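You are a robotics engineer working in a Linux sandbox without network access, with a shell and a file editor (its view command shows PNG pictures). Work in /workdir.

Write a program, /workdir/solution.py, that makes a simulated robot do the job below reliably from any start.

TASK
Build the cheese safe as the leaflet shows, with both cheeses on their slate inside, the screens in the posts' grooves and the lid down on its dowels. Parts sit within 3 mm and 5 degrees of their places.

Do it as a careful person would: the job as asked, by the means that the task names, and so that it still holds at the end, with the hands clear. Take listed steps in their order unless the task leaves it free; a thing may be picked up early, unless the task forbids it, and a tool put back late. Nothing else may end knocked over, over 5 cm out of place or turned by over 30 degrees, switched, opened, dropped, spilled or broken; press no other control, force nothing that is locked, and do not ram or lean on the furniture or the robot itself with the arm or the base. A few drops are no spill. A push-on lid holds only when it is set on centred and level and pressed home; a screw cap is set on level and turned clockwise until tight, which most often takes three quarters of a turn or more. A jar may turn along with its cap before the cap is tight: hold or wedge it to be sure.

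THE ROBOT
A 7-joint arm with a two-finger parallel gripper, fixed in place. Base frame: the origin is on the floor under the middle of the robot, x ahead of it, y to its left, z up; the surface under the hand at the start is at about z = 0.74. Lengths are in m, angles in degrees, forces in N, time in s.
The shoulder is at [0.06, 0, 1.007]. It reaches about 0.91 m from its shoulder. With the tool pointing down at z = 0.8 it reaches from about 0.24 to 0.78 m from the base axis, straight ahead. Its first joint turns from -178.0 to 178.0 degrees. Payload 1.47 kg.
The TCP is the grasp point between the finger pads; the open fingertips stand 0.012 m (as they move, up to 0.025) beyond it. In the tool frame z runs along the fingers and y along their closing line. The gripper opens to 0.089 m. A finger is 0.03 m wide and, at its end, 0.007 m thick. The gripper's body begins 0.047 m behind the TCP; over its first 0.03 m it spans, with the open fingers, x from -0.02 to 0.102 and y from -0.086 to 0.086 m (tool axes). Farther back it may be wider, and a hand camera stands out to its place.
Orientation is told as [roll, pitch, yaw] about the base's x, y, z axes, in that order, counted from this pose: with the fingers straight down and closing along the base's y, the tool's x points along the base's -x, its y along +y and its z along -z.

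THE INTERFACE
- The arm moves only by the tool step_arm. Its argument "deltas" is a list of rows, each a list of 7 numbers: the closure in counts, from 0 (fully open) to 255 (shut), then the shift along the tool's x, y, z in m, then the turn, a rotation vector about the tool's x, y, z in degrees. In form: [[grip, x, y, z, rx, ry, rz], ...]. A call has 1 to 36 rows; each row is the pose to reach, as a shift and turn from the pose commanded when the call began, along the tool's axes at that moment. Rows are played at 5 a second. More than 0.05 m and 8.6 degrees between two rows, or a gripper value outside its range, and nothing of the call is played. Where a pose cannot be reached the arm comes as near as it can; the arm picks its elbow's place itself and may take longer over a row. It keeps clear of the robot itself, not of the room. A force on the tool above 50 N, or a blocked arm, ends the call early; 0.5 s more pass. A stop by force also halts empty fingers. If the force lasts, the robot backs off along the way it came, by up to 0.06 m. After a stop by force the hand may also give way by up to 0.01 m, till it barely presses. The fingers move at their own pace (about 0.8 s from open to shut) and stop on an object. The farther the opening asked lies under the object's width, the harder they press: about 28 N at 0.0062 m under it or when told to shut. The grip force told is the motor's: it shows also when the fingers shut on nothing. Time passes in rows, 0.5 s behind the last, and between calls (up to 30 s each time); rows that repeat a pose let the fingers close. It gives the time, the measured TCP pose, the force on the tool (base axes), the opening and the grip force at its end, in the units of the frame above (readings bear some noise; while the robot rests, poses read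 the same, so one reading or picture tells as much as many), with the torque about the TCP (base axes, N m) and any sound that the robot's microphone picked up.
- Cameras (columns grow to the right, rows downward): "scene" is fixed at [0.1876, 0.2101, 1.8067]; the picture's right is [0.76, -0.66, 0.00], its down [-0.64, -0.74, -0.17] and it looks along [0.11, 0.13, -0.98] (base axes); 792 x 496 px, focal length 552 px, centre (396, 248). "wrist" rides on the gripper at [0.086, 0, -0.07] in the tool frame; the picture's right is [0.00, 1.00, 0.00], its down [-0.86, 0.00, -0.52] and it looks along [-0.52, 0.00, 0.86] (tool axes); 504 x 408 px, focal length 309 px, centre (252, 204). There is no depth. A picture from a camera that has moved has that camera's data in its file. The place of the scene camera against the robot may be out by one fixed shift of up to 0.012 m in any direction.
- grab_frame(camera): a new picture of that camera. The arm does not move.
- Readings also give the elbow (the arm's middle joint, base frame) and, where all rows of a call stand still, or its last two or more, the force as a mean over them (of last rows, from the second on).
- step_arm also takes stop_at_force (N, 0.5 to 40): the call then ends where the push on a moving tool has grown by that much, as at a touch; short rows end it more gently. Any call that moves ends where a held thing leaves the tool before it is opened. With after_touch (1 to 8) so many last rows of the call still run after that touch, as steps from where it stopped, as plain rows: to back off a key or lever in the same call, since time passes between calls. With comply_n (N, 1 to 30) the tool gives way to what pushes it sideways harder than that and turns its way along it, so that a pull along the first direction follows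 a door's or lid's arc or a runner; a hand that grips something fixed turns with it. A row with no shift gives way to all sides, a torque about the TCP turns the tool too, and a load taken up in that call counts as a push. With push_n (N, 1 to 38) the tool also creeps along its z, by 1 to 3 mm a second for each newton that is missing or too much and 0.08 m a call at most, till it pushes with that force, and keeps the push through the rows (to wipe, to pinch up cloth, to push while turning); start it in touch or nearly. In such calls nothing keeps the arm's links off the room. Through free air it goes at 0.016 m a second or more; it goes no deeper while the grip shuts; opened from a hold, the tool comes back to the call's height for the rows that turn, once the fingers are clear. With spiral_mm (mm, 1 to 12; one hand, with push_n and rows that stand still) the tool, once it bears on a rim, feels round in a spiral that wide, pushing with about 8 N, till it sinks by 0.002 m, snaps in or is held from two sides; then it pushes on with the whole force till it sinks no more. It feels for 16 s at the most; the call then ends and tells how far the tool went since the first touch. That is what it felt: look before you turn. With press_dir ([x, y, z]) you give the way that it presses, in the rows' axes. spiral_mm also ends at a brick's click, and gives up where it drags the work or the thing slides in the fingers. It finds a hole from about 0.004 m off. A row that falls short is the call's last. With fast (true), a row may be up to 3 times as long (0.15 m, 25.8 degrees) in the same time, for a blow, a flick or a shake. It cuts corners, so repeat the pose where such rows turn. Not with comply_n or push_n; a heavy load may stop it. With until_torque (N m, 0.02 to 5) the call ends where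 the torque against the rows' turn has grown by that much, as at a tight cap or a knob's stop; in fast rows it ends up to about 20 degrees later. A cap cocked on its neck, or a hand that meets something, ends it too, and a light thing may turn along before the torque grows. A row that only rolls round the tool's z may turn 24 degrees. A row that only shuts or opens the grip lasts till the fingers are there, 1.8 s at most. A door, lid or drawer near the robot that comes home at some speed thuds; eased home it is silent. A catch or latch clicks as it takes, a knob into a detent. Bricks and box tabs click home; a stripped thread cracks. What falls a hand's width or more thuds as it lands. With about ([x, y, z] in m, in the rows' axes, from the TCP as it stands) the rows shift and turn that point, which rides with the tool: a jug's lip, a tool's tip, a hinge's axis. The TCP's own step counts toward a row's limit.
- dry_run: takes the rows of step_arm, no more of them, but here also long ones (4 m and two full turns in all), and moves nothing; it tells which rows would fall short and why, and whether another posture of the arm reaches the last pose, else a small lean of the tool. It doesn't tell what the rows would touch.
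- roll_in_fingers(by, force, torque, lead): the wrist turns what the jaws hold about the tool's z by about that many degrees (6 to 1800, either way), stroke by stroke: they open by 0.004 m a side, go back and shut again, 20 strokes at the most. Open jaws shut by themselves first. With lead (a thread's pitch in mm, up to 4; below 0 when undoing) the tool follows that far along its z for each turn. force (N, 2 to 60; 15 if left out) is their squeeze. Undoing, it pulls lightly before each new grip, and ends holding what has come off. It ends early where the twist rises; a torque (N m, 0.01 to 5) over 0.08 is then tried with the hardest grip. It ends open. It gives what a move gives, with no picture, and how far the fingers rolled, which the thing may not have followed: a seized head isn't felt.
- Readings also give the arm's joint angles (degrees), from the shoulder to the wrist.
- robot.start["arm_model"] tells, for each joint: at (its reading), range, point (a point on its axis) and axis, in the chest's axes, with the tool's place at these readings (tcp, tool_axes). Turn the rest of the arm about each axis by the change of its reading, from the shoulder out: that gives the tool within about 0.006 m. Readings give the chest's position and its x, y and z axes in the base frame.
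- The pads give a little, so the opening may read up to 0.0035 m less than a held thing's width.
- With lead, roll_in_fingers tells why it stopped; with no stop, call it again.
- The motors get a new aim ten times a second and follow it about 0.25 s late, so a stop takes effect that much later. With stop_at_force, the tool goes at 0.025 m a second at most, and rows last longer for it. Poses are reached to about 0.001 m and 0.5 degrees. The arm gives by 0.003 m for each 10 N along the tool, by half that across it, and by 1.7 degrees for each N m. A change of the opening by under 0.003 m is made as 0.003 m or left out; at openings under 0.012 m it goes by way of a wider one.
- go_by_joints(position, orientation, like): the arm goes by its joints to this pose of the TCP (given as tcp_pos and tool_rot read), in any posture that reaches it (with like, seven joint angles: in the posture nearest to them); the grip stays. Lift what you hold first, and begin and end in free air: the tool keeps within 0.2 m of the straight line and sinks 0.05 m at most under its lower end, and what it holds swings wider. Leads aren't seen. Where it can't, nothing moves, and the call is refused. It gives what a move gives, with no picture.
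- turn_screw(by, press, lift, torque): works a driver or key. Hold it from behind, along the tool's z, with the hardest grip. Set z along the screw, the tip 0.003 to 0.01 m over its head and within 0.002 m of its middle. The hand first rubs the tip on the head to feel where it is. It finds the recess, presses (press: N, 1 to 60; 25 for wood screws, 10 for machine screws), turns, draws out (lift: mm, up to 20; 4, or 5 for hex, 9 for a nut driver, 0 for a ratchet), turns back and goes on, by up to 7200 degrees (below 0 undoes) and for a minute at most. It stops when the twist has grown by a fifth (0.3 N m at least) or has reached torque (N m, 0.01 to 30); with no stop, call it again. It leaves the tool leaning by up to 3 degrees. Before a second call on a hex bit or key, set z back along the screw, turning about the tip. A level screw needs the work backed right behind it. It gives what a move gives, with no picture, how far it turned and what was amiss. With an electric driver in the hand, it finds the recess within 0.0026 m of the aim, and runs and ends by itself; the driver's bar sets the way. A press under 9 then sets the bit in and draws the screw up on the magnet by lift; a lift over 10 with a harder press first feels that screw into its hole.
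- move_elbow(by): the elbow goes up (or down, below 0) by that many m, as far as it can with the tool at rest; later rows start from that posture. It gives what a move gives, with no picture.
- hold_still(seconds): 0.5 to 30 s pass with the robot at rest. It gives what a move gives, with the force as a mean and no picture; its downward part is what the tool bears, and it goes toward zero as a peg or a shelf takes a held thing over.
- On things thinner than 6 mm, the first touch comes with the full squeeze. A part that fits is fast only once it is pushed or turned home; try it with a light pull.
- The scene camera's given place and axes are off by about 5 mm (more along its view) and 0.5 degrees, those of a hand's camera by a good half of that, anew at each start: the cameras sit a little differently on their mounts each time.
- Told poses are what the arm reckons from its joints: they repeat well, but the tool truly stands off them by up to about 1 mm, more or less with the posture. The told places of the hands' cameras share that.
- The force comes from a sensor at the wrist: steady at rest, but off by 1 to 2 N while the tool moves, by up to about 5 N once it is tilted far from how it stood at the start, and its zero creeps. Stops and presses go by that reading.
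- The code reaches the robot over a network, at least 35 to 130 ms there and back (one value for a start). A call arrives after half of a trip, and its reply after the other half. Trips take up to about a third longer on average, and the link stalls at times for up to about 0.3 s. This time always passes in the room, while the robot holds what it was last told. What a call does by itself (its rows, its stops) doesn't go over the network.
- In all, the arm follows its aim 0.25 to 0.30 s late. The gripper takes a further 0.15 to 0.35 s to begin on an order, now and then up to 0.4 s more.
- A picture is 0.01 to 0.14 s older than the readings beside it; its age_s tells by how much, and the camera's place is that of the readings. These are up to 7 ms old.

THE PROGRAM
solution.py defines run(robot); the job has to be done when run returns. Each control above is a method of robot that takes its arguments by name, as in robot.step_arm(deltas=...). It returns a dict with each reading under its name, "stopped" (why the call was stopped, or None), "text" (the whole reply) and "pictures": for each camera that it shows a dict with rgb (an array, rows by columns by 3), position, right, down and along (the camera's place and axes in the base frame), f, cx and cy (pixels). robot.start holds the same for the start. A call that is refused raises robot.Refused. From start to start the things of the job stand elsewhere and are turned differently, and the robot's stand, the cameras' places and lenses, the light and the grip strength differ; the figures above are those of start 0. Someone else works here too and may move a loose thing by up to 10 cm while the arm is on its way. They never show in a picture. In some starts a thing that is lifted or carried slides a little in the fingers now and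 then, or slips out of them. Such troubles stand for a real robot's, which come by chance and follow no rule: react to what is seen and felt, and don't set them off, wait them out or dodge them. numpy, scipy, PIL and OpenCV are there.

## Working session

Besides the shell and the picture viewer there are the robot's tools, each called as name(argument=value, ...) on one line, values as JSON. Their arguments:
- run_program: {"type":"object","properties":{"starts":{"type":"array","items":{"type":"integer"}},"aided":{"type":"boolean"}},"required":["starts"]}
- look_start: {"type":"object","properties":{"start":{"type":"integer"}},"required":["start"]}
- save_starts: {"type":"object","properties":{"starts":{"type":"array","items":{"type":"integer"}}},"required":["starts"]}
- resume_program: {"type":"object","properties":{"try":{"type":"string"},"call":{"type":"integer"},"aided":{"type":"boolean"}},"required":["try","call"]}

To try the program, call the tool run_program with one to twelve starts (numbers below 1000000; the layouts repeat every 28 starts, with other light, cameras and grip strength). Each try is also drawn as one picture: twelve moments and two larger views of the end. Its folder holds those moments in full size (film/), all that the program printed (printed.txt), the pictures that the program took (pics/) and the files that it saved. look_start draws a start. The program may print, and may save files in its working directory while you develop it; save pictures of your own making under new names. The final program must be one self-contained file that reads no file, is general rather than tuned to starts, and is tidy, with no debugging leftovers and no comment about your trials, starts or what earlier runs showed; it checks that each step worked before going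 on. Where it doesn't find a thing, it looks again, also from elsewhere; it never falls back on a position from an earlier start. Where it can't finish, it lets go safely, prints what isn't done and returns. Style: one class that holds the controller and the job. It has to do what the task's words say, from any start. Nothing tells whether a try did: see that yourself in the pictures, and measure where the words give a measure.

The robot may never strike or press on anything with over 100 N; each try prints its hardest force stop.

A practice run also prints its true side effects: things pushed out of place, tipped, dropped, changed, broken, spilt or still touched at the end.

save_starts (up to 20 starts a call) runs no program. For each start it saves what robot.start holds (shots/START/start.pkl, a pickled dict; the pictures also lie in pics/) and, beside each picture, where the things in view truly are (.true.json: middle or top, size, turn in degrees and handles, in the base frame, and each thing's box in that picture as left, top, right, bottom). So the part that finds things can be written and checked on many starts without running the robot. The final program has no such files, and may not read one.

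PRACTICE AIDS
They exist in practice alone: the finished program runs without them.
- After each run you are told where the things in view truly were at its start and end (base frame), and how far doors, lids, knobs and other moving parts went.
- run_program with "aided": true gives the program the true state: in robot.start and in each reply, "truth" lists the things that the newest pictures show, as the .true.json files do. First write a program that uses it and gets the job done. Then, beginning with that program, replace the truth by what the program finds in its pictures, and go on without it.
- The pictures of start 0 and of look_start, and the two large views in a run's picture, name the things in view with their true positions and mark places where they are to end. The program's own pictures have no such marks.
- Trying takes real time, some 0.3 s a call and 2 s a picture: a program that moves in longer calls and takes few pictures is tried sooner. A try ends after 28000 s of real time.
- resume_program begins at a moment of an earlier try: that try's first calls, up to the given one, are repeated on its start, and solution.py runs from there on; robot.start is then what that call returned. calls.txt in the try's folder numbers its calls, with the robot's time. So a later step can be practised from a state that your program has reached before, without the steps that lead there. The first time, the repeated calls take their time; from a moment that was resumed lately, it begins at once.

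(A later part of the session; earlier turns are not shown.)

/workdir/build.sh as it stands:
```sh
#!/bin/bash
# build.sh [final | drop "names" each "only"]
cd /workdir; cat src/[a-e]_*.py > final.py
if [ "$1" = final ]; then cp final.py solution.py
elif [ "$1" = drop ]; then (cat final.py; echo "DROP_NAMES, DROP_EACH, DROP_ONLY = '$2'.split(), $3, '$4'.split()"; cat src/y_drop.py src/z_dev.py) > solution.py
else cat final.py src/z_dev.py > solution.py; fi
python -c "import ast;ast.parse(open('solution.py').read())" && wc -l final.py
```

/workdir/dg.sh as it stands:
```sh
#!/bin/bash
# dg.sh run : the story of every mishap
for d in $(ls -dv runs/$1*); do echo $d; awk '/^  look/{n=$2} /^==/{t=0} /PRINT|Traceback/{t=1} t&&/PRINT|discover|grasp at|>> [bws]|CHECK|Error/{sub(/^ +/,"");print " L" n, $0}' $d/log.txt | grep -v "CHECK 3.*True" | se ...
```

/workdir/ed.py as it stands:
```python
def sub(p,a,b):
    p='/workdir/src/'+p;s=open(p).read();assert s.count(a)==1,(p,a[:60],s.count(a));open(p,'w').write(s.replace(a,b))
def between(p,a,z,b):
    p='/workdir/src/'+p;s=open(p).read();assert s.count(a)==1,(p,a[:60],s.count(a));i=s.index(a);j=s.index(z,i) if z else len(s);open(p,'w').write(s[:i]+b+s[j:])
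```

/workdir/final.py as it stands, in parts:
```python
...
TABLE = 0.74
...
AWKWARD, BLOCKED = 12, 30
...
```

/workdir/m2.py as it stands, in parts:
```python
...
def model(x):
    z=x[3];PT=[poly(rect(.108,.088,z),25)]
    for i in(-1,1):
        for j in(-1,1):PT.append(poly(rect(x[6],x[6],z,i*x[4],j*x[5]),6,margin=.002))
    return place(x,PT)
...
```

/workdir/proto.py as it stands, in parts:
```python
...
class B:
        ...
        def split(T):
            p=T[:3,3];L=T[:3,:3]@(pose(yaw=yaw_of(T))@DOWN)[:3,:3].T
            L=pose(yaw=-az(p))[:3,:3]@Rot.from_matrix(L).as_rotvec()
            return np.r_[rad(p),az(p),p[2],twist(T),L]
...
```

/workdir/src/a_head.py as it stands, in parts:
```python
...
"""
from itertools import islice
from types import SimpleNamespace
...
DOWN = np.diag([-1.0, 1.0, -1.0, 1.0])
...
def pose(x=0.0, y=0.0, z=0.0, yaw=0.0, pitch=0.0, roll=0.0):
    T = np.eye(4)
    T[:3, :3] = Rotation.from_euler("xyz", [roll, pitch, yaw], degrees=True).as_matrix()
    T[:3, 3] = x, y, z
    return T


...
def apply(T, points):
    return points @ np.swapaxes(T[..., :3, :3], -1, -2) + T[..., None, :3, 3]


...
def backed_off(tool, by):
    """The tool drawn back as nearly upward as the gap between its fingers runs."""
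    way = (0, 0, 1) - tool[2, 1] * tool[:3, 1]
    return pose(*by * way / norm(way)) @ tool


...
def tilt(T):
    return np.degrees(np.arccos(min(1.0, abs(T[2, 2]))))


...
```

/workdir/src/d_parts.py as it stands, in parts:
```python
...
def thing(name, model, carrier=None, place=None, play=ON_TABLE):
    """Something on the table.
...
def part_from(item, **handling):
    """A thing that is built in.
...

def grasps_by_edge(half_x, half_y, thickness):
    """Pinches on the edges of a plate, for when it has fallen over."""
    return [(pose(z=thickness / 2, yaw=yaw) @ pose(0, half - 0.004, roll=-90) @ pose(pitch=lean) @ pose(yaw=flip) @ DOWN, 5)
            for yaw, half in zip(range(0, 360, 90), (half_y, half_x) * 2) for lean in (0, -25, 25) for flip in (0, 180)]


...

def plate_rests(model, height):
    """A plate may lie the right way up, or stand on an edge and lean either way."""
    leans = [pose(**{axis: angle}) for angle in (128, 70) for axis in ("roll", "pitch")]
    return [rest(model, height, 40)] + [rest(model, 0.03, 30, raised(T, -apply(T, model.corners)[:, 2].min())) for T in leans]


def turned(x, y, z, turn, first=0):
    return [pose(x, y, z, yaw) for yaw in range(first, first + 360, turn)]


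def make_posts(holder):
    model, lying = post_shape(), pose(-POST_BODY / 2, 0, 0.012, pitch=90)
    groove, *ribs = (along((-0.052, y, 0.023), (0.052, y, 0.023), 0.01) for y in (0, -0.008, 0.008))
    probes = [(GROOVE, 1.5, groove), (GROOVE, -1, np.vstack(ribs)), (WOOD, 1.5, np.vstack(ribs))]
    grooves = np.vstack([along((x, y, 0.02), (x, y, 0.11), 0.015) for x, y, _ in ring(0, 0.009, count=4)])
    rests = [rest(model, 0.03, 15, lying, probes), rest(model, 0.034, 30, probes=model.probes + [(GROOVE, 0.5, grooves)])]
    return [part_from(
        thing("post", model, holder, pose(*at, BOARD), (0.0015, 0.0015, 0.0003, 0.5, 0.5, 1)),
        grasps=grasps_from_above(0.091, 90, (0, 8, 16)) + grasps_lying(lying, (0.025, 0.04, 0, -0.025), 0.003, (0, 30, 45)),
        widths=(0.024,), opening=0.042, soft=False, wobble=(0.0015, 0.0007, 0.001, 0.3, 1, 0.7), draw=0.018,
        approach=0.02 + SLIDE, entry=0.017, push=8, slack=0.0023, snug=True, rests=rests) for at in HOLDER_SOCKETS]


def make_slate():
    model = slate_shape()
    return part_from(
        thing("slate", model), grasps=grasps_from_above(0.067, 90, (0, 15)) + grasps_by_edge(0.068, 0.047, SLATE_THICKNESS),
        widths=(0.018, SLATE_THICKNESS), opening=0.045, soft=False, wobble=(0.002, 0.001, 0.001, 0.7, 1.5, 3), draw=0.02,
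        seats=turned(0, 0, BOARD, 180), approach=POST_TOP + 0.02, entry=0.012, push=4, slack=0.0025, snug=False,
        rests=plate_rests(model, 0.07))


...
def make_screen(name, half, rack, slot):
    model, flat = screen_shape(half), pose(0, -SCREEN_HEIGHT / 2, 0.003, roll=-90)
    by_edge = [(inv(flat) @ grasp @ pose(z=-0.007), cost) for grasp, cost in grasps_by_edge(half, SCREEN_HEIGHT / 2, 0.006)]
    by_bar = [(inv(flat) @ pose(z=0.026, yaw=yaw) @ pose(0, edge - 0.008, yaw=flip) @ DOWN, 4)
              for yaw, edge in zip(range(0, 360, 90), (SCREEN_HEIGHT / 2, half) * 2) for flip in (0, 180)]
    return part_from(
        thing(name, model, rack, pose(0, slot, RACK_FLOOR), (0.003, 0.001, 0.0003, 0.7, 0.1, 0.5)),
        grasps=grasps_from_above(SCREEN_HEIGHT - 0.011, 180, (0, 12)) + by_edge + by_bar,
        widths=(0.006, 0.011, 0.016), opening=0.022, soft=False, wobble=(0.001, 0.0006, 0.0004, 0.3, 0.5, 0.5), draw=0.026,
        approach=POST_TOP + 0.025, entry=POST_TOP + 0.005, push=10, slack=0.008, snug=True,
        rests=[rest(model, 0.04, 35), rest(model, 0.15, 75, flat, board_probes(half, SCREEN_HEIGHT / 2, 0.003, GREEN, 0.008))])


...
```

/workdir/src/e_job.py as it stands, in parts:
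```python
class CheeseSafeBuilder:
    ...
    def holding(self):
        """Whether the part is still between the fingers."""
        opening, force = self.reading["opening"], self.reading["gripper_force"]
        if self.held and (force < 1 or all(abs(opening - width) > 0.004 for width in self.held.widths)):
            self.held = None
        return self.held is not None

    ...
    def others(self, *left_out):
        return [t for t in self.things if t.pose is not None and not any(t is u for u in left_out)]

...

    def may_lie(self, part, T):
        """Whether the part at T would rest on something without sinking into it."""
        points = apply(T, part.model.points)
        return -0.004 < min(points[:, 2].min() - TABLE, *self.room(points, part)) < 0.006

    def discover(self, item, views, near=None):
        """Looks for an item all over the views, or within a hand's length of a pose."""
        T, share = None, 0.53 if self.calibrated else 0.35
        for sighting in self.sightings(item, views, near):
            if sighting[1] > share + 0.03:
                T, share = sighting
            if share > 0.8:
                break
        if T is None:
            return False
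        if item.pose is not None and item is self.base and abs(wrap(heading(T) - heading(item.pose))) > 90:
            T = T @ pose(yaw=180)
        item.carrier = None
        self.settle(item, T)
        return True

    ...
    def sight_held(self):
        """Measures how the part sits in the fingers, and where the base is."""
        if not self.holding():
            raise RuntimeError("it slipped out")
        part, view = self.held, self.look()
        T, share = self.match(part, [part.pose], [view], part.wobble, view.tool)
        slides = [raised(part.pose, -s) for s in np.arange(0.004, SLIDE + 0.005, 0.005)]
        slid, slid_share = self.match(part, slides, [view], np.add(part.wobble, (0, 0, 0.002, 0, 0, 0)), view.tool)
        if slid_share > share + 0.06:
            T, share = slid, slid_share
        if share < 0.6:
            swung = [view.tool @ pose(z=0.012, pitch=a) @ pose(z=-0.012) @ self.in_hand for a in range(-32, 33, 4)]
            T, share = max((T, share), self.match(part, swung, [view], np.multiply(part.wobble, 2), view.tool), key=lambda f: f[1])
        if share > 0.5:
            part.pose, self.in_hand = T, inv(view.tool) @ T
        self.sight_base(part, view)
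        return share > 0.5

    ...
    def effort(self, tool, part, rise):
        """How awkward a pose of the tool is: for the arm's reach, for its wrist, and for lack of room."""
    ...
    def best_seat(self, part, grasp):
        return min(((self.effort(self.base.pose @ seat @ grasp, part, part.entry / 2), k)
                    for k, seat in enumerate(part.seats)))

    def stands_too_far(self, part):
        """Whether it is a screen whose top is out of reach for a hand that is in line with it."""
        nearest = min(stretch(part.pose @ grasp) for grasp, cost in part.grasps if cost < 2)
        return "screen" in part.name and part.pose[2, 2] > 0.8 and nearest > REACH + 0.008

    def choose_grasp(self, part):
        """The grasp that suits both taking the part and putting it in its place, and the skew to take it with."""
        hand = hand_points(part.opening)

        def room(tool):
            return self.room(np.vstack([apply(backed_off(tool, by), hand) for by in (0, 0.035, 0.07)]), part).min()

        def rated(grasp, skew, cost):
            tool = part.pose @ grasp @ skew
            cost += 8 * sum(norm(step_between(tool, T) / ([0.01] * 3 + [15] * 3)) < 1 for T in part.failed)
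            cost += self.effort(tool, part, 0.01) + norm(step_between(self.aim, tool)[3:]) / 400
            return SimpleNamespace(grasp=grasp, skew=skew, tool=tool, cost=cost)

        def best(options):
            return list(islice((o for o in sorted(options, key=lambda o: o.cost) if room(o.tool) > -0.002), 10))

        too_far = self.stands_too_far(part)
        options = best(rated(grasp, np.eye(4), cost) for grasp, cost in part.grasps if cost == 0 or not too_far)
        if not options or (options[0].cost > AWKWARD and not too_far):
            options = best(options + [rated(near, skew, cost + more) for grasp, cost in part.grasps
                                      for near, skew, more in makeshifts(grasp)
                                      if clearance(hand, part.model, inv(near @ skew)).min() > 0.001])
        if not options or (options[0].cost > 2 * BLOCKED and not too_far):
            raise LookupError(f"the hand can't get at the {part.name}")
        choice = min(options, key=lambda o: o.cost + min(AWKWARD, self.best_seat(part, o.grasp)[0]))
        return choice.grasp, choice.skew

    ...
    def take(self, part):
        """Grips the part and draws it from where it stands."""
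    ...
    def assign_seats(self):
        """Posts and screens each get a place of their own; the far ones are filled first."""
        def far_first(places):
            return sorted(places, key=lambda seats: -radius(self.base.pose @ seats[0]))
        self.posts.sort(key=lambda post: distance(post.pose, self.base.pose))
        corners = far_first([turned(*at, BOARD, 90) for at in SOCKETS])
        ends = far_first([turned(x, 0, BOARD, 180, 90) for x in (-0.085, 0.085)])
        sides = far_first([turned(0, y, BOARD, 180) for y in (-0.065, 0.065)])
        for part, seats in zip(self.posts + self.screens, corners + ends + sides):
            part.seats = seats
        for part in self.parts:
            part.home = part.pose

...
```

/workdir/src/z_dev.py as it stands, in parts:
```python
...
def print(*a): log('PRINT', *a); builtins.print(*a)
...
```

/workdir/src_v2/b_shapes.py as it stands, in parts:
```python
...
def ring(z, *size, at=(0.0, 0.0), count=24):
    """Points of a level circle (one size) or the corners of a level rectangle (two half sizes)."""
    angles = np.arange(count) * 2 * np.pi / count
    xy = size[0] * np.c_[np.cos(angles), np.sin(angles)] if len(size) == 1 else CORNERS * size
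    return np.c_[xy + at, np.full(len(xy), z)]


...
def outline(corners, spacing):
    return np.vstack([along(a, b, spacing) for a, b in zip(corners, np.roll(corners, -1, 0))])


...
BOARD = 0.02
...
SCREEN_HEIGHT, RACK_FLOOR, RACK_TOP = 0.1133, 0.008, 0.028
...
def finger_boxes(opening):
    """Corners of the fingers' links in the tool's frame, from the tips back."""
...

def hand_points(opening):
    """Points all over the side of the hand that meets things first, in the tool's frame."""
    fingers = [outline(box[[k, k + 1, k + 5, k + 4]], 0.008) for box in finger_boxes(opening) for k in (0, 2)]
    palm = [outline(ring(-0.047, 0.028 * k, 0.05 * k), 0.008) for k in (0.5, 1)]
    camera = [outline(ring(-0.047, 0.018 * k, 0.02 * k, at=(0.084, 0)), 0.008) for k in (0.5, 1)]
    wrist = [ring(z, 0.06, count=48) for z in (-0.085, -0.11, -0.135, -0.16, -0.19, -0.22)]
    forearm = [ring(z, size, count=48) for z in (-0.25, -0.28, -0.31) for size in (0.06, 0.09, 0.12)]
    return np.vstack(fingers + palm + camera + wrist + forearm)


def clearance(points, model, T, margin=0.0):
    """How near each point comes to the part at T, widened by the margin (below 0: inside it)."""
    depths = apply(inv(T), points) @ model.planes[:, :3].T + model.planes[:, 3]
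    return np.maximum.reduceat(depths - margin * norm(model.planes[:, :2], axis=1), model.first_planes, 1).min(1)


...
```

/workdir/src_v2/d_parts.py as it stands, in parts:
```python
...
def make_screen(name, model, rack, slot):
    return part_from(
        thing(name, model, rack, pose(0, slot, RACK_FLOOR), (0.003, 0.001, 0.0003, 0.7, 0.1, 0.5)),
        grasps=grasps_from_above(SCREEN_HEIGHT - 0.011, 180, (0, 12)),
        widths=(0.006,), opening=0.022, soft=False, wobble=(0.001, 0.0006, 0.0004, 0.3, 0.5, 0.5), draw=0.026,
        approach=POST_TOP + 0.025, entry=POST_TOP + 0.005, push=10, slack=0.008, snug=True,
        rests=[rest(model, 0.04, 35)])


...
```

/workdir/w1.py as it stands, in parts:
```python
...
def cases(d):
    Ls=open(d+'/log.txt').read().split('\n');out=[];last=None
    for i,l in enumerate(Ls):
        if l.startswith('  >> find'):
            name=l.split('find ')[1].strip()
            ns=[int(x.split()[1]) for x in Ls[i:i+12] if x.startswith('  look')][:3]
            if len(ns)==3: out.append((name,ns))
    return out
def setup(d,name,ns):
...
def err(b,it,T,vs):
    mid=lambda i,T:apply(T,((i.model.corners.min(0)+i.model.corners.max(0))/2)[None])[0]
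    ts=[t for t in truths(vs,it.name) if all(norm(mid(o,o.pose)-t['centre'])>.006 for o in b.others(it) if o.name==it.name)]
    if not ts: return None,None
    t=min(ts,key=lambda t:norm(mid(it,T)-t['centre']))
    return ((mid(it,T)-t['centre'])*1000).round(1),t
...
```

View /workdir/v/m.jpg

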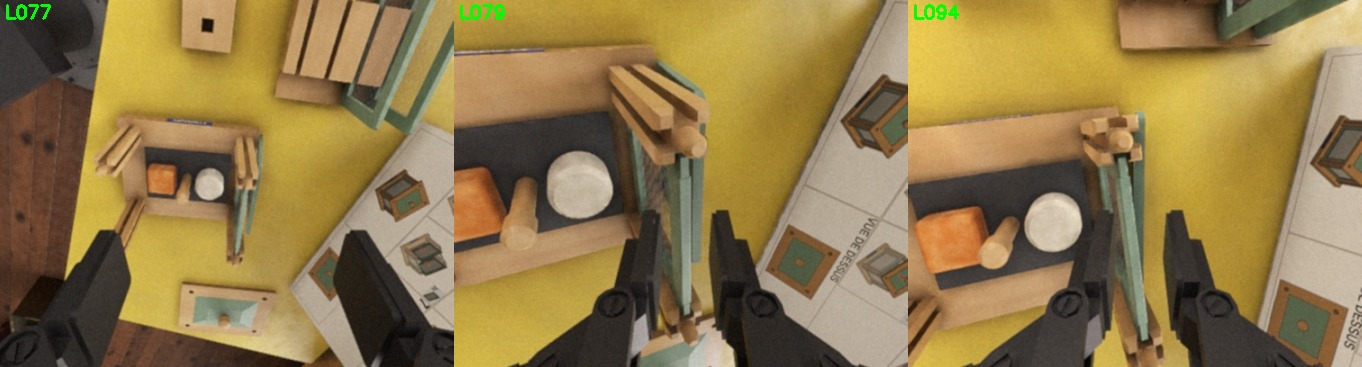

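```bash
cd /workdir && python - <<'E'
from ed import *
between('b_shapes.py','def hand_points(opening):','    palm = ','''def finger_points(opening):
    """Points all over the fingers, closer together along them than the thinnest part is thick."""
    sections = [box[[0, 1, 5, 4]] * (1 - k) + box[[2, 3, 7, 6]] * k for box in finger_boxes(opening)
                for k in np.linspace(0, 1, int(np.ptp(box[:, 2]) / 0.005) + 1)]
    return np.vstack([points for section in sections for points in (section, outline(section, 0.016))])


def hand_points(opening):
    """Points all over the side of the hand that meets things first, and between its pads, in the tool's frame."""
    gap = [outline(ring(z, 0.015, opening / 2 + 0.001), 0.005) for z in (0.01, -0.01)]
''')
sub('b_shapes.py','np.vstack(fingers + palm + camera + wrist + forearm)','np.vstack([finger_points(opening)] + gap + palm + camera + wrist + forearm)')
between('d_parts.py','def grasps_by_edge(','def plate_rests','''def grasps_by_edge(half_x, half_y, thickness, depth=0.004):
    """Pinches on the edges of a plate, for when it has fallen over."""
    return [(pose(z=thickness / 2, yaw=yaw) @ pose(x, out - depth, roll=-90) @ pose(pitch=lean) @ pose(yaw=flip) @ DOWN, 5 + 20 * abs(x))
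            for yaw, (out, aside) in zip(range(0, 360, 90), [(half_y, half_x), (half_x, half_y)] * 2)
            for x in sorted({k * max(0.0, aside - 0.028) for k in (-1, 0, 1)}) for lean in (0, -25, 25) for flip in (0, 180)]


def makeshifts():
    """Ways to take a grasp leaned, less deep or askew: the change of the grasp, the skew and the added cost.

    The skew leads from the grasp to the tool's pose; the part turns by as much when the fingers shut.
    """
    def about_tips(back, **turn):
        return pose(z=0.014 + 0.7 * back, **turn) @ pose(z=-0.014 - 0.7 * back)
    return [(about_tips(0, pitch=lean) @ pose(z=-back), about_tips(back, roll=skew), 2 + abs(lean) / 20 + 200 * back + (skew / 14) ** 2)
            for lean in (0, -20, 20) for back in (0, 0.006, 0.012) for skew in range(-40, 41, 8)]


''')
between('d_parts.py','    by_edge = [(inv(flat)','    return part_from(\n        thing(name, model, rack','''    by_edge = [(inv(flat) @ grasp, cost) for grasp, cost in grasps_by_edge(half, SCREEN_HEIGHT / 2, 0.006, -0.002)]
''')
sub('d_parts.py',' + by_edge + by_bar,',' + by_edge,')
sub('d_parts.py','widths=(0.006, 0.011, 0.016)','widths=(0.006,)')
sub('e_job.py','''        if self.held and (force < 1 or all(abs(opening - width) > 0.004 for width in self.held.widths)):''',
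'''        if self.held and not (force > 1 and min(self.held.widths) - 0.004 < opening < max(self.held.widths) + 0.012):''')
between('e_job.py','''            options = best(options + [rated(near''','''        if not options or (options[0].cost > 2''','''            options = best(options + [
                rated(grasp @ change, skew, cost + more) for change, skew, more in makeshifts() for grasp, cost in part.grasps
                if (part.pose @ grasp @ change @ skew)[2, 2] < -0.3
                and clearance(fingers, part.model, inv(grasp @ change @ skew)).min() > 0.002])
''')
sub('e_job.py','''        hand = hand_points(part.opening)

        def room(tool):
            return self.room(np.vstack([apply(backed_off(tool, by), hand) for by in (0, 0.035, 0.07)]), part).min()''','''        fingers, hand = finger_points(part.opening), hand_points(part.opening)

        def room(tool):
            return self.room(np.vstack([apply(backed_off(tool, by), hand) for by in (0, 0.035, 0.07)]), part).min()''')
sub('e_job.py','''            return list(islice((o for o in sorted(options, key=lambda o: o.cost) if room(o.tool) > -0.002), 10))''',
'''            return list(islice((o for o in sorted(options, key=lambda o: o.cost)[:300] if room(o.tool) > -0.001), 10))''')
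sub('b_shapes.py','def hand_points(opening):','@cache\ndef hand_points(opening):')
sub('a_head.py','from itertools import islice','from functools import cache\nfrom itertools import islice')
# a screen is the same either way up
sub('e_job.py','''        ends = far_first([turned(x, 0, BOARD, 180, 90) for x in (-0.085, 0.085)])
        sides = far_first([turned(0, y, BOARD, 180) for y in (-0.065, 0.065)])''','''        ends = far_first([either_way_up(turned(x, 0, BOARD, 180, 90)) for x in (-0.085, 0.085)])
        sides = far_first([either_way_up(turned(0, y, BOARD, 180)) for y in (-0.065, 0.065)])''')
sub('d_parts.py','''def make_posts(holder):''','''def either_way_up(seats):
    """A screen's top and bottom are alike."""
    return seats + [seat @ pose(z=SCREEN_HEIGHT, roll=180) for seat in seats]


def make_posts(holder):''')
E
cat > w5.py <<'E'
from w1 import *
C=[('028_start13',38),('025_start3',56),('025_start23',61),('027_start40',70),('029_start15',76),('029_start15',122),('029_start40',111),('029_start40',140),('029_start40',145)]
if len(sys.argv)>1: C=[(a.split(':')[0],int(a.split(':')[1])) for a in sys.argv[1:]]
for r,n in C:
    d='runs/'+r
    name,ns=min(cases(d),key=lambda c:abs(c[1][0]-n))
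    b,it,vs=setup(d,name,ns);t0=time.time()
    b.things=[t for t in b.things if t is it or t.pose[2,3]<0.89]
    ok=b.discover(it,vs,it.pose);e,t=err(b,it,it.pose,vs);print(r,name,ns,ok,e,'tilt',round(tilt(it.pose)),t['tilt'],f'{time.time()-t0:.0f}s');t0=time.time()
    b.aim=b.tool=vs[-1].tool
    try:
        g,k=b.choose_grasp(it);T=it.pose@g@k
        print('   grasp',(g[:3,3]*1000).round(),f'tilt {tilt(g):.0f} skew {tilt(k):.0f} lean {tilt(T):.0f} effort {b.effort(T,it,.01):.1f} room {b.room(apply(T,hand_points(it.opening)),it).min()*1000:.1f} back {b.room(apply(backed_off(T,.07),hand_points(it.opening)),it).min()*1000:.1f} seat {b.best_seat(it,g)[0]:.1f}',b.stands_too_far(it),f'{time.time()-t0:.0f}s')
    except LookupError as e: print('  ',e,f'{time.time()-t0:.0f}s')
E
python w5.py
```

```text
028_start13 post [38, 39, 40] True [-0.8  0.6  0.9] tilt 90 90 4s
   grasp [-33.   0.  80.] tilt 80 skew 8 lean 12 effort 43.4 room -0.9 back 10.3 seat 10.3 False 11s
025_start3 round cheese [56, 57, 58] True [-0.1  0.4  0.4] tilt 89 90 6s
   grasp [-17.  -0.  22.] tilt 70 skew 8 lean 20 effort 0.2 room 8.2 back 26.8 seat 53.8 False 14s
025_start23 square cheese [61, 62, 63] True [-0.7 -0.1  0.2] tilt 3 180 4s
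   grasp [-23.   0.   4.] tilt 70 skew 8 lean 67 effort 7.5 room 3.0 back 7.2 seat 497.2 False 5s
027_start40 long screen [70, 71, 72] True [-0.5  0.5  0. ] tilt 24 24 4s
   grasp [ 50.   0. 115.] tilt 25 skew 16 lean 6 effort 2.1 room 10.2 back 79.8 seat 0.2 True 8s
029_start15 short screen [76, 77, 78] True [  9.1 -23.9  16.5] tilt 4 90 12s
   grasp [  0.   0. 108.] tilt 0 skew 0 lean 4 effort 3.5 room 0.7 back 37.4 seat 0.2 False 9s
029_start15 long screen [122, 123, 124] True [ 0.8 -0.3  2. ] tilt 88 92 9s
   grasp [ 50.   0. 127.] tilt 0 skew 40 lean 53 effort 2.0 room 13.9 back 28.2 seat 0.0 False 5s
029_start40 short screen [111, 112, 113] True [-0.3 -0.   0.5] tilt 83 83 9s
   grasp [72.  0. 85.] tilt 90 skew 40 lean 44 effort 5.7 room 1.6 back 2.1 seat 95.1 False 4s
029_start40 long screen [140, 141, 142] True [-0.2  0.5  0.5] tilt 6 6 11s
   grasp [  0.   0. 102.] tilt 0 skew 0 lean 6 effort 0.0 room 36.5 back 58.1 seat 0.0 False 1s
029_start40 long screen [145, 146, 147] True [-0.7  0.1 -0.3] tilt 90 90 9s
   grasp [92.  0. 85.] tilt 90 skew 40 lean 37 effort 7.4 room 0.1 back 50.9 seat 116.6 False 5s
```

```bash
cd /workdir && python - <<'E'
from ed import *
between('e_job.py','    def may_lie(self','    def discover','''    def may_lie(self, part, T):
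        """Whether the part at T would rest on something without sinking into it, and isn't another part."""
        points = apply(T, part.model.points)
        shared = max((clearance(points, t.model, t.pose) < 0.001).mean() for t in self.others(part))
        return shared < 0.55 and -0.006 < min(points[:, 2].min() - TABLE, *self.room(points, part)) < 0.006

''')
sub('e_job.py','''        if not self.holding():
            self.take(part)
        if self.best_seat(part, inv(self.in_hand))[0] > BLOCKED:''','''        unsure = self.holding() and not self.sight_held()
        if not self.holding():
            self.take(part)
        if unsure or self.best_seat(part, inv(self.in_hand))[0] > BLOCKED:''')
s=open('src/y_drop.py').read();open('src/y_drop.py','w').write(s[:s.index('\n_inst1')]+'\n')
E
python w5.py 029_start15:76; python smoke.py 16 2>&1 | tail -1; ./build.sh drop "screen" 1 "post screen"
```

```text
029_start15 short screen [76, 77, 78] True [  9.1 -23.9  16.5] tilt 4 90 11s
   grasp [  0.   0. 108.] tilt 0 skew 0 lean 4 effort 3.5 room 0.7 back 37.4 seat 0.2 False 9s
smoke ok 17
1402 final.py
```

run_program(starts=[3,16,19,22], aided=true)

```text
start 3: the program ran to its end; ended at 417 s after 197 calls; force stops 0; side effects: none; picture: runs/035_start3/film.png
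truly, at the start (base frame, m): cheese safe base middle [0.363, 0.437, 0.75], turned -108.0 degrees; grooved post middle [-0.001, 0.61, 0.818], turned -57.0 degrees; grooved post middle [0.031, 0.562, 0.818], turned -57.0 degrees; grooved post middle [0.062, 0.513, 0.818], turned -57.0 degrees; grooved post middle [0.094, 0.464, 0.818], turned -57.0 degrees; short screen middle [0.2, 0.617, 0.805], turned -44.0 degrees; short screen middle [0.228, 0.646, 0.805], turned -44.0 degrees; long screen middle [0.256, 0.675, 0.805], turned -44.0 degrees; long screen middle [0.284, 0.703, 0.805], turned -44.0 degrees; cheese slate middle [0.408, 0.133, 0.775], turned -58.0 degrees; round cheese middle [0.184, 0.304, 0.755], turned 130.0 degrees; square cheese middle [0.479, 0.011, 0.753], turned -21.0 degrees; cheese safe lid middle [0.592, 0.193, 0.762], turned -48.0 degrees; post holder middle [0.047, 0.537, 0.75], turned -57.0 degrees; screen holder middle [0.242, 0.66, 0.754], turned -44.0 degrees
truly, at the end (base frame, m): cheese safe base middle [0.363, 0.437, 0.75], turned -108.0 degrees; grooved post middle [0.275, 0.376, 0.818], turned -108.0 degrees; grooved post middle [0.399, 0.336, 0.818], turned -108.0 degrees; grooved post middle [0.327, 0.538, 0.818], turned -109.0 degrees; grooved post middle [0.451, 0.498, 0.818], turned -108.0 degrees; short screen middle [0.389, 0.518, 0.817], turned -18.0 degrees; short screen middle [0.351, 0.407, 0.763], turned -139.0 degrees; long screen middle [0.256, 0.675, 0.805], turned -44.0 degrees; long screen middle [0.284, 0.703, 0.805], turned -44.0 degrees; cheese slate middle [0.408, 0.133, 0.775], turned -58.0 degrees; round cheese middle [0.184, 0.304, 0.755], turned 130.0 degrees; square cheese middle [0.479, 0.011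, 0.753], turned -21.0 degrees; cheese safe lid middle [0.592, 0.193, 0.762], turned -48.0 degrees; cheese safe leaflet middle [0.535, 0.685, 0.873], turned -54.0 degrees
short screen: PRACTICE DROP; trying again
short screen: PRACTICE DROP; trying again
Stopped: the hand can't get at the short screen.
Not done: short screen, long screen, lid

start 16: the program ran to its end; ended at 979 s after 390 calls; force stops 0; side effects: none; picture: runs/035_start16/film.png
truly, at the start (base frame, m): cheese safe base middle [0.416, 0.263, 0.75], turned 15.0 degrees; grooved post middle [0.248, 0.566, 0.818], turned -92.0 degrees; grooved post middle [0.245, 0.508, 0.818], turned -92.0 degrees; grooved post middle [0.243, 0.45, 0.818], turned -92.0 degrees; grooved post middle [0.241, 0.392, 0.818], turned -92.0 degrees; short screen middle [0.384, 0.502, 0.805], turned -72.0 degrees; short screen middle [0.422, 0.515, 0.805], turned -72.0 degrees; long screen middle [0.46, 0.527, 0.805], turned -72.0 degrees; long screen middle [0.498, 0.539, 0.805], turned -72.0 degrees; cheese slate middle [0.508, 0.039, 0.775], turned 6.0 degrees; round cheese middle [0.416, -0.124, 0.755], turned 70.0 degrees; square cheese middle [0.547, -0.122, 0.753], turned 147.0 degrees; cheese safe lid middle [0.757, 0.051, 0.762], turned 10.0 degrees; screen holder middle [0.441, 0.521, 0.754], turned -72.0 degrees; cheese safe leaflet middle [0.725, 0.398, 0.873], turned -67.0 degrees; post holder middle [0.244, 0.479, 0.75], turned -92.0 degrees
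truly, at the end (base frame, m): cheese safe base middle [0.416, 0.263, 0.75], turned 15.0 degrees; grooved post middle [0.351, 0.178, 0.818], turned -164.0 degrees; grooved post middle [0.317, 0.303, 0.818], turned -165.0 degrees; grooved post middle [0.515, 0.222, 0.818], turned -165.0 degrees; grooved post middle [0.481, 0.348, 0.818], turned -165.0 degrees; short screen middle [0.498, 0.284, 0.817], turned 105.0 degrees; short screen middle [0.245, 0.099, 0.743], turned 136.0 degrees; long screen middle [0.46, 0.527, 0.805], turned -72.0 degrees; long screen middle [0.498, 0.539, 0.805], turned -72.0 degrees; cheese slate middle [0.508, 0.039, 0.775], turned 6.0 degrees; round cheese middle [0.416, -0.124, 0.755], turned 70.0 degrees; square cheese middle [0.547, -0.122, 0.753], turned 147.0 degrees; cheese safe lid middle [0.757, 0.051, 0.762], turned 10.0 degrees
short screen: PRACTICE DROP; trying again
short screen: the fingers didn't get it; trying again
short screen: PRACTICE DROP; trying again
short screen: the fingers met something; trying again
short screen: the fingers met something; trying again
short screen: the fingers met something; trying again
short screen: the fingers met something; trying again
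short screen: the fingers met something; trying again
short screen: the fingers met something; trying again
short screen: the fingers met something; trying again
short screen: the fingers met something; trying again
short screen: the fingers met something; trying again
Stopped: the short screen won't go into its place.
Not done: short screen, long screen, lid

start 19: the program ran to its end; ended at 892 s after 383 calls; force stops 0; side effects: none; picture: runs/035_start19/film.png
truly, at the start (base frame, m): cheese safe base middle [0.376, 0.391, 0.75], turned 53.0 degrees; grooved post middle [-0.008, 0.482, 0.818], turned -18.0 degrees; grooved post middle [0.047, 0.465, 0.818], turned -18.0 degrees; grooved post middle [0.102, 0.447, 0.818], turned -18.0 degrees; grooved post middle [0.157, 0.429, 0.818], turned -18.0 degrees; short screen middle [0.188, 0.526, 0.805], turned -48.0 degrees; short screen middle [0.218, 0.552, 0.805], turned -48.0 degrees; long screen middle [0.248, 0.579, 0.805], turned -48.0 degrees; long screen middle [0.277, 0.606, 0.805], turned -48.0 degrees; cheese slate middle [0.453, 0.17, 0.775], turned -33.0 degrees; round cheese middle [0.602, 0.132, 0.755], turned -126.0 degrees; square cheese middle [0.565, 0.036, 0.753], turned -134.0 degrees; cheese safe lid middle [0.63, 0.291, 0.762], turned -47.0 degrees; post holder middle [0.075, 0.456, 0.75], turned -18.0 degrees; screen holder middle [0.233, 0.566, 0.754], turned -48.0 degrees
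truly, at the end (base frame, m): cheese safe base middle [0.376, 0.391, 0.75], turned 53.0 degrees; grooved post middle [0.229, 0.396, 0.788], turned -39.0 degrees; grooved post middle [0.449, 0.226, 0.758], turned 60.0 degrees; grooved post middle [0.375, 0.498, 0.818], turned -127.0 degrees; grooved post middle [0.479, 0.42, 0.818], turned 53.0 degrees; short screen middle [0.427, 0.459, 0.817], turned 143.0 degrees; short screen middle [0.142, 0.575, 0.767], turned -78.0 degrees; long screen middle [0.365, 0.229, 0.765], turned 163.0 degrees; long screen middle [0.261, 0.56, 0.807], turned -45.0 degrees; cheese slate middle [0.453, 0.17, 0.775], turned -33.0 degrees; round cheese middle [0.602, 0.132, 0.755], turned -126.0 degrees; square cheese middle [0.565, 0.036, 0.753], turned -134.0 degrees; cheese safe lid middle [0.63, 0.291, 0.762], turned -47.0 degrees; post holder middle [0.076, 0.464, 0.75], turned -21.0 degrees; screen holder middle [0.211, 0.512, 0.766], turned -45.0 degrees
short screen: PRACTICE DROP; trying again
short screen: PRACTICE DROP; trying again
short screen: the fingers met something; trying again
short screen: it doesn't go home; trying again
short screen: it slipped out; trying again
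short screen: the arm was stopped (out of reach); trying again
Stopped: the short screen won't go into its place.
Not done: short screen, long screen, lid

start 22: the program ran to its end; ended at 486 s after 218 calls; force stops 0; side effects: none; picture: runs/035_start22/film.png
truly, at the start (base frame, m): cheese safe base middle [0.438, 0.397, 0.75], turned -101.0 degrees; grooved post middle [0.055, 0.543, 0.818], turned -49.0 degrees; grooved post middle [0.092, 0.499, 0.818], turned -49.0 degrees; grooved post middle [0.13, 0.455, 0.818], turned -49.0 degrees; grooved post middle [0.168, 0.411, 0.818], turned -49.0 degrees; short screen middle [0.2, 0.583, 0.805], turned -42.0 degrees; short screen middle [0.227, 0.613, 0.805], turned -42.0 degrees; long screen middle [0.254, 0.643, 0.805], turned -42.0 degrees; long screen middle [0.281, 0.672, 0.805], turned -42.0 degrees; cheese slate middle [0.477, 0.103, 0.775], turned -64.0 degrees; round cheese middle [0.622, 0.037, 0.755], turned -97.0 degrees; square cheese middle [0.733, 0.094, 0.753], turned -71.0 degrees; cheese safe lid middle [0.657, 0.235, 0.762], turned 45.0 degrees
truly, at the end (base frame, m): cheese safe base middle [0.438, 0.397, 0.75], turned -101.0 degrees; grooved post middle [0.358, 0.325, 0.818], turned -11.0 degrees; grooved post middle [0.486, 0.301, 0.818], turned -101.0 degrees; grooved post middle [0.389, 0.492, 0.818], turned -101.0 degrees; grooved post middle [0.518, 0.468, 0.818], turned -101.0 degrees; short screen middle [0.453, 0.48, 0.817], turned 169.0 degrees; short screen middle [0.438, 0.359, 0.763], turned -133.0 degrees; long screen middle [0.254, 0.643, 0.805], turned -42.0 degrees; long screen middle [0.281, 0.673, 0.805], turned -42.0 degrees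; cheese slate middle [0.477, 0.103, 0.775], turned -64.0 degrees; round cheese middle [0.622, 0.037, 0.755], turned -97.0 degrees; square cheese middle [0.733, 0.094, 0.753], turned -71.0 degrees; cheese safe lid middle [0.657, 0.235, 0.762], turned 45.0 degrees; cheese safe leaflet middle [0.681, 0.556, 0.873], turned -42.0 degrees
short screen: PRACTICE DROP; trying again
short screen: PRACTICE DROP; trying again
Stopped: the hand can't get at the short screen.
Not done: short screen, long screen, lid
```

```bash
cd /workdir; ./dg.sh 035 | cut -c1-118
```

```text
runs/035_start3
 L44 short screen: PRACTICE DROP
 L48 discover short screen True ([0.265, 0.594, 0.765], -37, 7, 'vs [ 0.8 -0.3 -0.9] yaw -0.5 tilt 7')
 L48 grasp at [ 0. 0. 102.] tilt 12 skew 0 lean 5 effort 3.69 seat 0.18
 L52 CHECK 1 short screen True [-0.2 -0.8 -1.5 -0.2 -0.4 -0.1]
 L53 short screen: PRACTICE DROP
 L57 discover short screen True ([0.315, 0.449, 0.765], 62, 89, 'vs [ 0.9 -0.4 0.8] yaw 21.4 tilt 90')
 L57 Stopped: the hand can't get at the short screen.
 L57 Not done: short screen, long screen, lid
runs/035_start16
 L44 short screen: PRACTICE DROP
 L48 discover short screen True ([0.449, 0.425, 0.74], 106, 0, 'vs [ -2.9 14.8 -89.4] yaw 0.5 tilt 50')
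 L48 grasp at [ 0. 0. 102.] tilt 0 skew 0 lean 0 effort 0.10 seat 0.16
 L52 discover short screen True ([0.403, 0.424, 0.771], -52, 81, 'vs [-1.3 -0.4 1.5] yaw -41.6 tilt 98')
 L52 grasp at [67. 0. 81.] tilt 85 skew 40 lean 41 effort 5.18 seat 54.66
 L53 short screen: the fingers didn't get it
 L57 discover short screen True ([0.411, 0.417, 0.76], 1, 90, 'vs [-0.8 0.2 0.7] yaw -0.0 tilt 90')
 L57 grasp at [65. 0. 63.] tilt 70 skew 16 lean 59 effort 4.23 seat 42.04
 L58 >> set_aside short screen
 L61 discover short screen True ([0.267, 0.544, 0.766], -84, 87, 'vs [-1.5 -0.2 0.5] yaw -34.6 tilt 91')
 L61 grasp at [ 26. 0. 129.] tilt 5 skew 40 lean 48 effort 4.16 seat 0.17
 L66 CHECK 1 short screen True [ 0. -0.8 1.1 -0.2 -0.1 -0.2]
 L67 short screen: PRACTICE DROP
 L71 discover short screen True ([0.283, 0.139, 0.742], 128, 89, 'vs [-1. -0.7 0.2] yaw -8.5 tilt 90')
 L71 grasp at [72. 0. 85.] tilt 90 skew 40 lean 50 effort 31.73 seat 98.66
 L72 short screen: the fingers met something
 L76 discover short screen True ([0.283, 0.14, 0.745], 30, 90, 'vs [-0.7 -0.3 1.7] yaw -15.6 tilt 90')
 L76 grasp at [72. 0. 57.] tilt 90 skew 40 lean 50 effort 29.09 seat 157.09
 L77 short screen: the fingers met something
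 L81 discover short screen True ([0.283, 0.139, 0.744], 66, 90, 'vs [-0.9 -0.5 1.3] yaw 19.7 tilt 90')
 L81 grasp at [72. 0. 28.] tilt 90 skew 40 lean 50 effort 29.75 seat 99.06
 L82 short screen: the fingers met something
 L86 discover short screen True ([0.205, 0.058, 0.745], 80, 90, 'vs [-0.7 -0.3 1.2] yaw 33.7 tilt 90')
 L86 grasp at [72. 0. 57.] tilt 90 skew 40 lean 50 effort 31.66 seat 157.01
 L87 short screen: the fingers met something
 L91 discover short screen True ([0.283, 0.14, 0.744], 79, 90, 'vs [-0.8 -0.2 1.1] yaw 33.3 tilt 90')
 L91 grasp at [-72. 0. 85.] tilt 90 skew 40 lean 50 effort 31.59 seat 98.66
 L92 short screen: the fingers met something
 L96 discover short screen True ([0.283, 0.14, 0.744], 109, 90, 'vs [-0.9 -0.3 1.2] yaw -26.7 tilt 90')
 L96 grasp at [-72. 0. 85.] tilt 90 skew 40 lean 50 effort 31.50 seat 99.06
 L97 short screen: the fingers met something
 L101 discover short screen True ([0.283, 0.139, 0.744], 52, 90, 'vs [-0.9 -0.5 0.9] yaw 5.6 tilt 90')
 L101 grasp at [-72. 0. 28.] tilt 90 skew 40 lean 50 effort 32.24 seat 99.06
 L102 short screen: the fingers met something
 L106 discover short screen True ([0.205, 0.058, 0.745], 93, 90, 'vs [-0.8 -0.4 1.1] yaw -43.3 tilt 90')
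 L106 grasp at [73. 0. 53.] tilt 85 skew 40 lean 50 effort 32.48 seat 125.50
 L107 short screen: the fingers met something
 L111 discover short screen True ([0.205, 0.058, 0.745], 80, 90, 'vs [-0.7 -0.3 1.4] yaw 34.2 tilt 90')
 L111 grasp at [73. 0. 82.] tilt 85 skew 40 lean 50 effort 32.97 seat 68.73
 L112 short screen: the fingers met something
 L112 Stopped: the short screen won't go into its place.
 L112 Not done: short screen, long screen, lid
runs/035_start19
 L45 short screen: PRACTICE DROP
 L49 discover short screen True ([0.453, 0.454, 0.818], -93, 90, 'vs [-0.2 0.4 0.2] yaw 0.1 tilt 90')
 L49 grasp at [-30. 0. 115.] tilt 25 skew 0 lean 65 effort 4.89 seat 0.36
 L54 CHECK 1 short screen True [-0.4 -0.4 0.9 0. -0.3 -0.1]
 L55 short screen: PRACTICE DROP
 L59 discover short screen True ([0.236, 0.529, 0.766], -48, 22, 'vs [-0.3 0.1 -0.1] yaw 0.1 tilt 22')
 L59 grasp at [ 0. 0. 114.] tilt 0 skew 16 lean 6 effort 4.01 seat 0.24
 L60 short screen: the fingers met something
 L64 discover short screen True ([0.237, 0.529, 0.767], -48, 23, 'vs [-0.1 0.1 -0. ] yaw 0.2 tilt 22')
 L64 grasp at [ 30. 0. 115.] tilt 0 skew 0 lean 23 effort 4.46 seat 0.23
 L68 short screen: it doesn't go home
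 L74 >> work_in short screen
 L76 CHECK 1 short screen False [ 1.3 -3.4 -1.1 0.7 0.2 0.6]
 L79 CHECK 3 short screen False [-0.3 -3.6 0.4 0.4 0.3 -1.1]
 L82 discover short screen True ([0.376, 0.308, 0.763], -56, 89, 'vs [0.1 0.4 0.5] yaw -33.0 tilt 90')
 L82 grasp at [72. 0. 28.] tilt 90 skew 40 lean 50 effort 1.98 seat 109.67
 L83 >> set_aside short screen
 L86 discover short screen True ([0.048, 0.543, 0.76], 169, 86, 'vs [-0.8 0.9 1.8] yaw 30.0 tilt 93')
 L86 grasp at [-72. 0. 85.] tilt 90 skew 32 lean 50 effort 1.61 seat 109.75
 L87 short screen: it slipped out
 L91 discover short screen True ([-0.041, 0.615, 0.751], 165, 86, 'vs [-0.9 0.6 2. ] yaw 23.7 tilt 93')
 L91 grasp at [72. 0. 28.] tilt 90 skew 24 lean 58 effort 3.49 seat 109.72
 L92 >> set_aside short screen
 L95 discover short screen True ([-0.01, 0.469, 0.766], -21, 89, 'vs [-1.1 -0.1 0.8] yaw -11.8 tilt 91')
 L95 grasp at [-66. 0. 57.] tilt 90 skew 40 lean 43 effort 1.14 seat 161.42
 L96 >> set_aside short screen
 L99 discover short screen True ([-0.057, 0.607, 0.751], 179, 84, 'vs [0.2 0.1 0.5] yaw 38.7 tilt 84')
 L99 grasp at [72. 0. 57.] tilt 90 skew 24 lean 59 effort 3.05 seat 160.60
 L99 short screen: the arm was stopped (out of reach)
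 L103 discover short screen True ([0.031, 0.536, 0.762], 179, 84, 'vs [0. 0.6 0.2] yaw 38.7 tilt 84')
 L103 grasp at [-72. 0. 57.] tilt 90 skew 24 lean 59 effort 3.01 seat 160.60
 L104 >> set_aside short screen
 L104 Stopped: the short screen won't go into its place.
 L104 Not done: short screen, long screen, lid
runs/035_start22
 L46 short screen: PRACTICE DROP
 L50 discover short screen True ([0.291, 0.568, 0.791], -47, 82, 'vs [-0.2 0.4 -0. ] yaw -17.1 tilt 82')
 L50 grasp at [-60. 0. 57.] tilt 65 skew 8 lean 26 effort 0.26 seat 43.56
 L51 >> set_aside short screen
 L54 discover short screen True ([0.332, 0.548, 0.798], -116, 90, 'vs [-0.3 -0.1 0.2] yaw 0.2 tilt 90')
 L54 grasp at [ 0. 0. 115.] tilt 25 skew 0 lean 65 effort 4.35 seat 0.21
 L58 CHECK 1 short screen True [-0.1 0.9 0.8 0.2 -0.2 0. ]
 L59 short screen: PRACTICE DROP
 L63 discover short screen True ([0.397, 0.398, 0.764], -76, 90, 'vs [0.2 0.4 1.2] yaw -32.6 tilt 90')
 L63 Stopped: the hand can't get at the short screen.
 L63 Not done: short screen, long screen, lid
```

```bash
cd /workdir && ls && wc -l src/*.py && cat build.sh && cat dg.sh && cat show.sh
```

```text
base.py
build.sh
cal11.npy
col.py
coldata.pkl
coldata2.pkl
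crop.py
dev.py
dg.sh
digest.py
dist.py
ed.py
exp1.py
exp2.py
fallback_v1.py
final.py
fitlib.py
ik.py
job0.py
lay.py
m1.py
m2.py
m3.py
m4.py
m5.py
m6.py
m7.py
mont.py
moves.py
o1.txt
o2.txt
pics
proto.py
rp.py
runs
shots
show.sh
smoke.py
solution.py
src
src_v1
src_v2
start0
t1.py
t10.py
t2.py
t3.py
t4.py
t5.py
t6.py
t7.py
t8.py
t9.py
tile.py
u1.py
u2.py
u3.py
u4.py
u5.py
u6.py
u7.py
u8.py
u9.py
v
w1.py
w2.py
w3.py
w4.py
w5.py
x_bar.py
  135 src/a_head.py
  211 src/b_shapes.py
  261 src/c_vision.py
  142 src/d_parts.py
  653 src/e_job.py
   22 src/y_drop.py
   73 src/z_dev.py
 1497 total
#!/bin/bash
# build.sh [final | drop "names" each "only"]
cd /workdir; cat src/[a-e]_*.py > final.py
if [ "$1" = final ]; then cp final.py solution.py
elif [ "$1" = drop ]; then (cat final.py; echo "DROP_NAMES, DROP_EACH, DROP_ONLY = '$2'.split(), $3, '$4'.split()"; cat src/y_drop.py src/z_dev.py) > solution.py
else cat final.py src/z_dev.py > solution.py; fi
python -c "import ast;ast.parse(open('solution.py').read())" && wc -l final.py
#!/bin/bash
# dg.sh run : the story of every mishap
for d in $(ls -dv runs/$1*); do echo $d; awk '/^  look/{n=$2} /^==/{t=0} /PRINT|Traceback/{t=1} t&&/PRINT|discover|grasp at|>> [bws]|CHECK|Error/{sub(/^ +/,"");print " L" n, $0}' $d/log.txt | grep -v "CHECK 3.*True" | sed 's/; the commanded pose[^)]*//; s/; trying again//; s/  */ /g; s/| vs truth/vs/; s/the arm was stopped (stopped in//; s/PRINT //; s/ stretch.*//' | cut -c1-${2:-125}; done
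#!/bin/bash
# show.sh run from to [width]
sed -n "/look $2 /,/look $3 /p" runs/$1/log.txt | sed 's/; the commanded pose[^{]*//; s/stopped in row [0-9]*: the force on the tool changed by as much as was asked/touch/; s/, .press_dir.: \[[^]]*\]//; s/  */ /g' | cut -c1-${4:-150}
```

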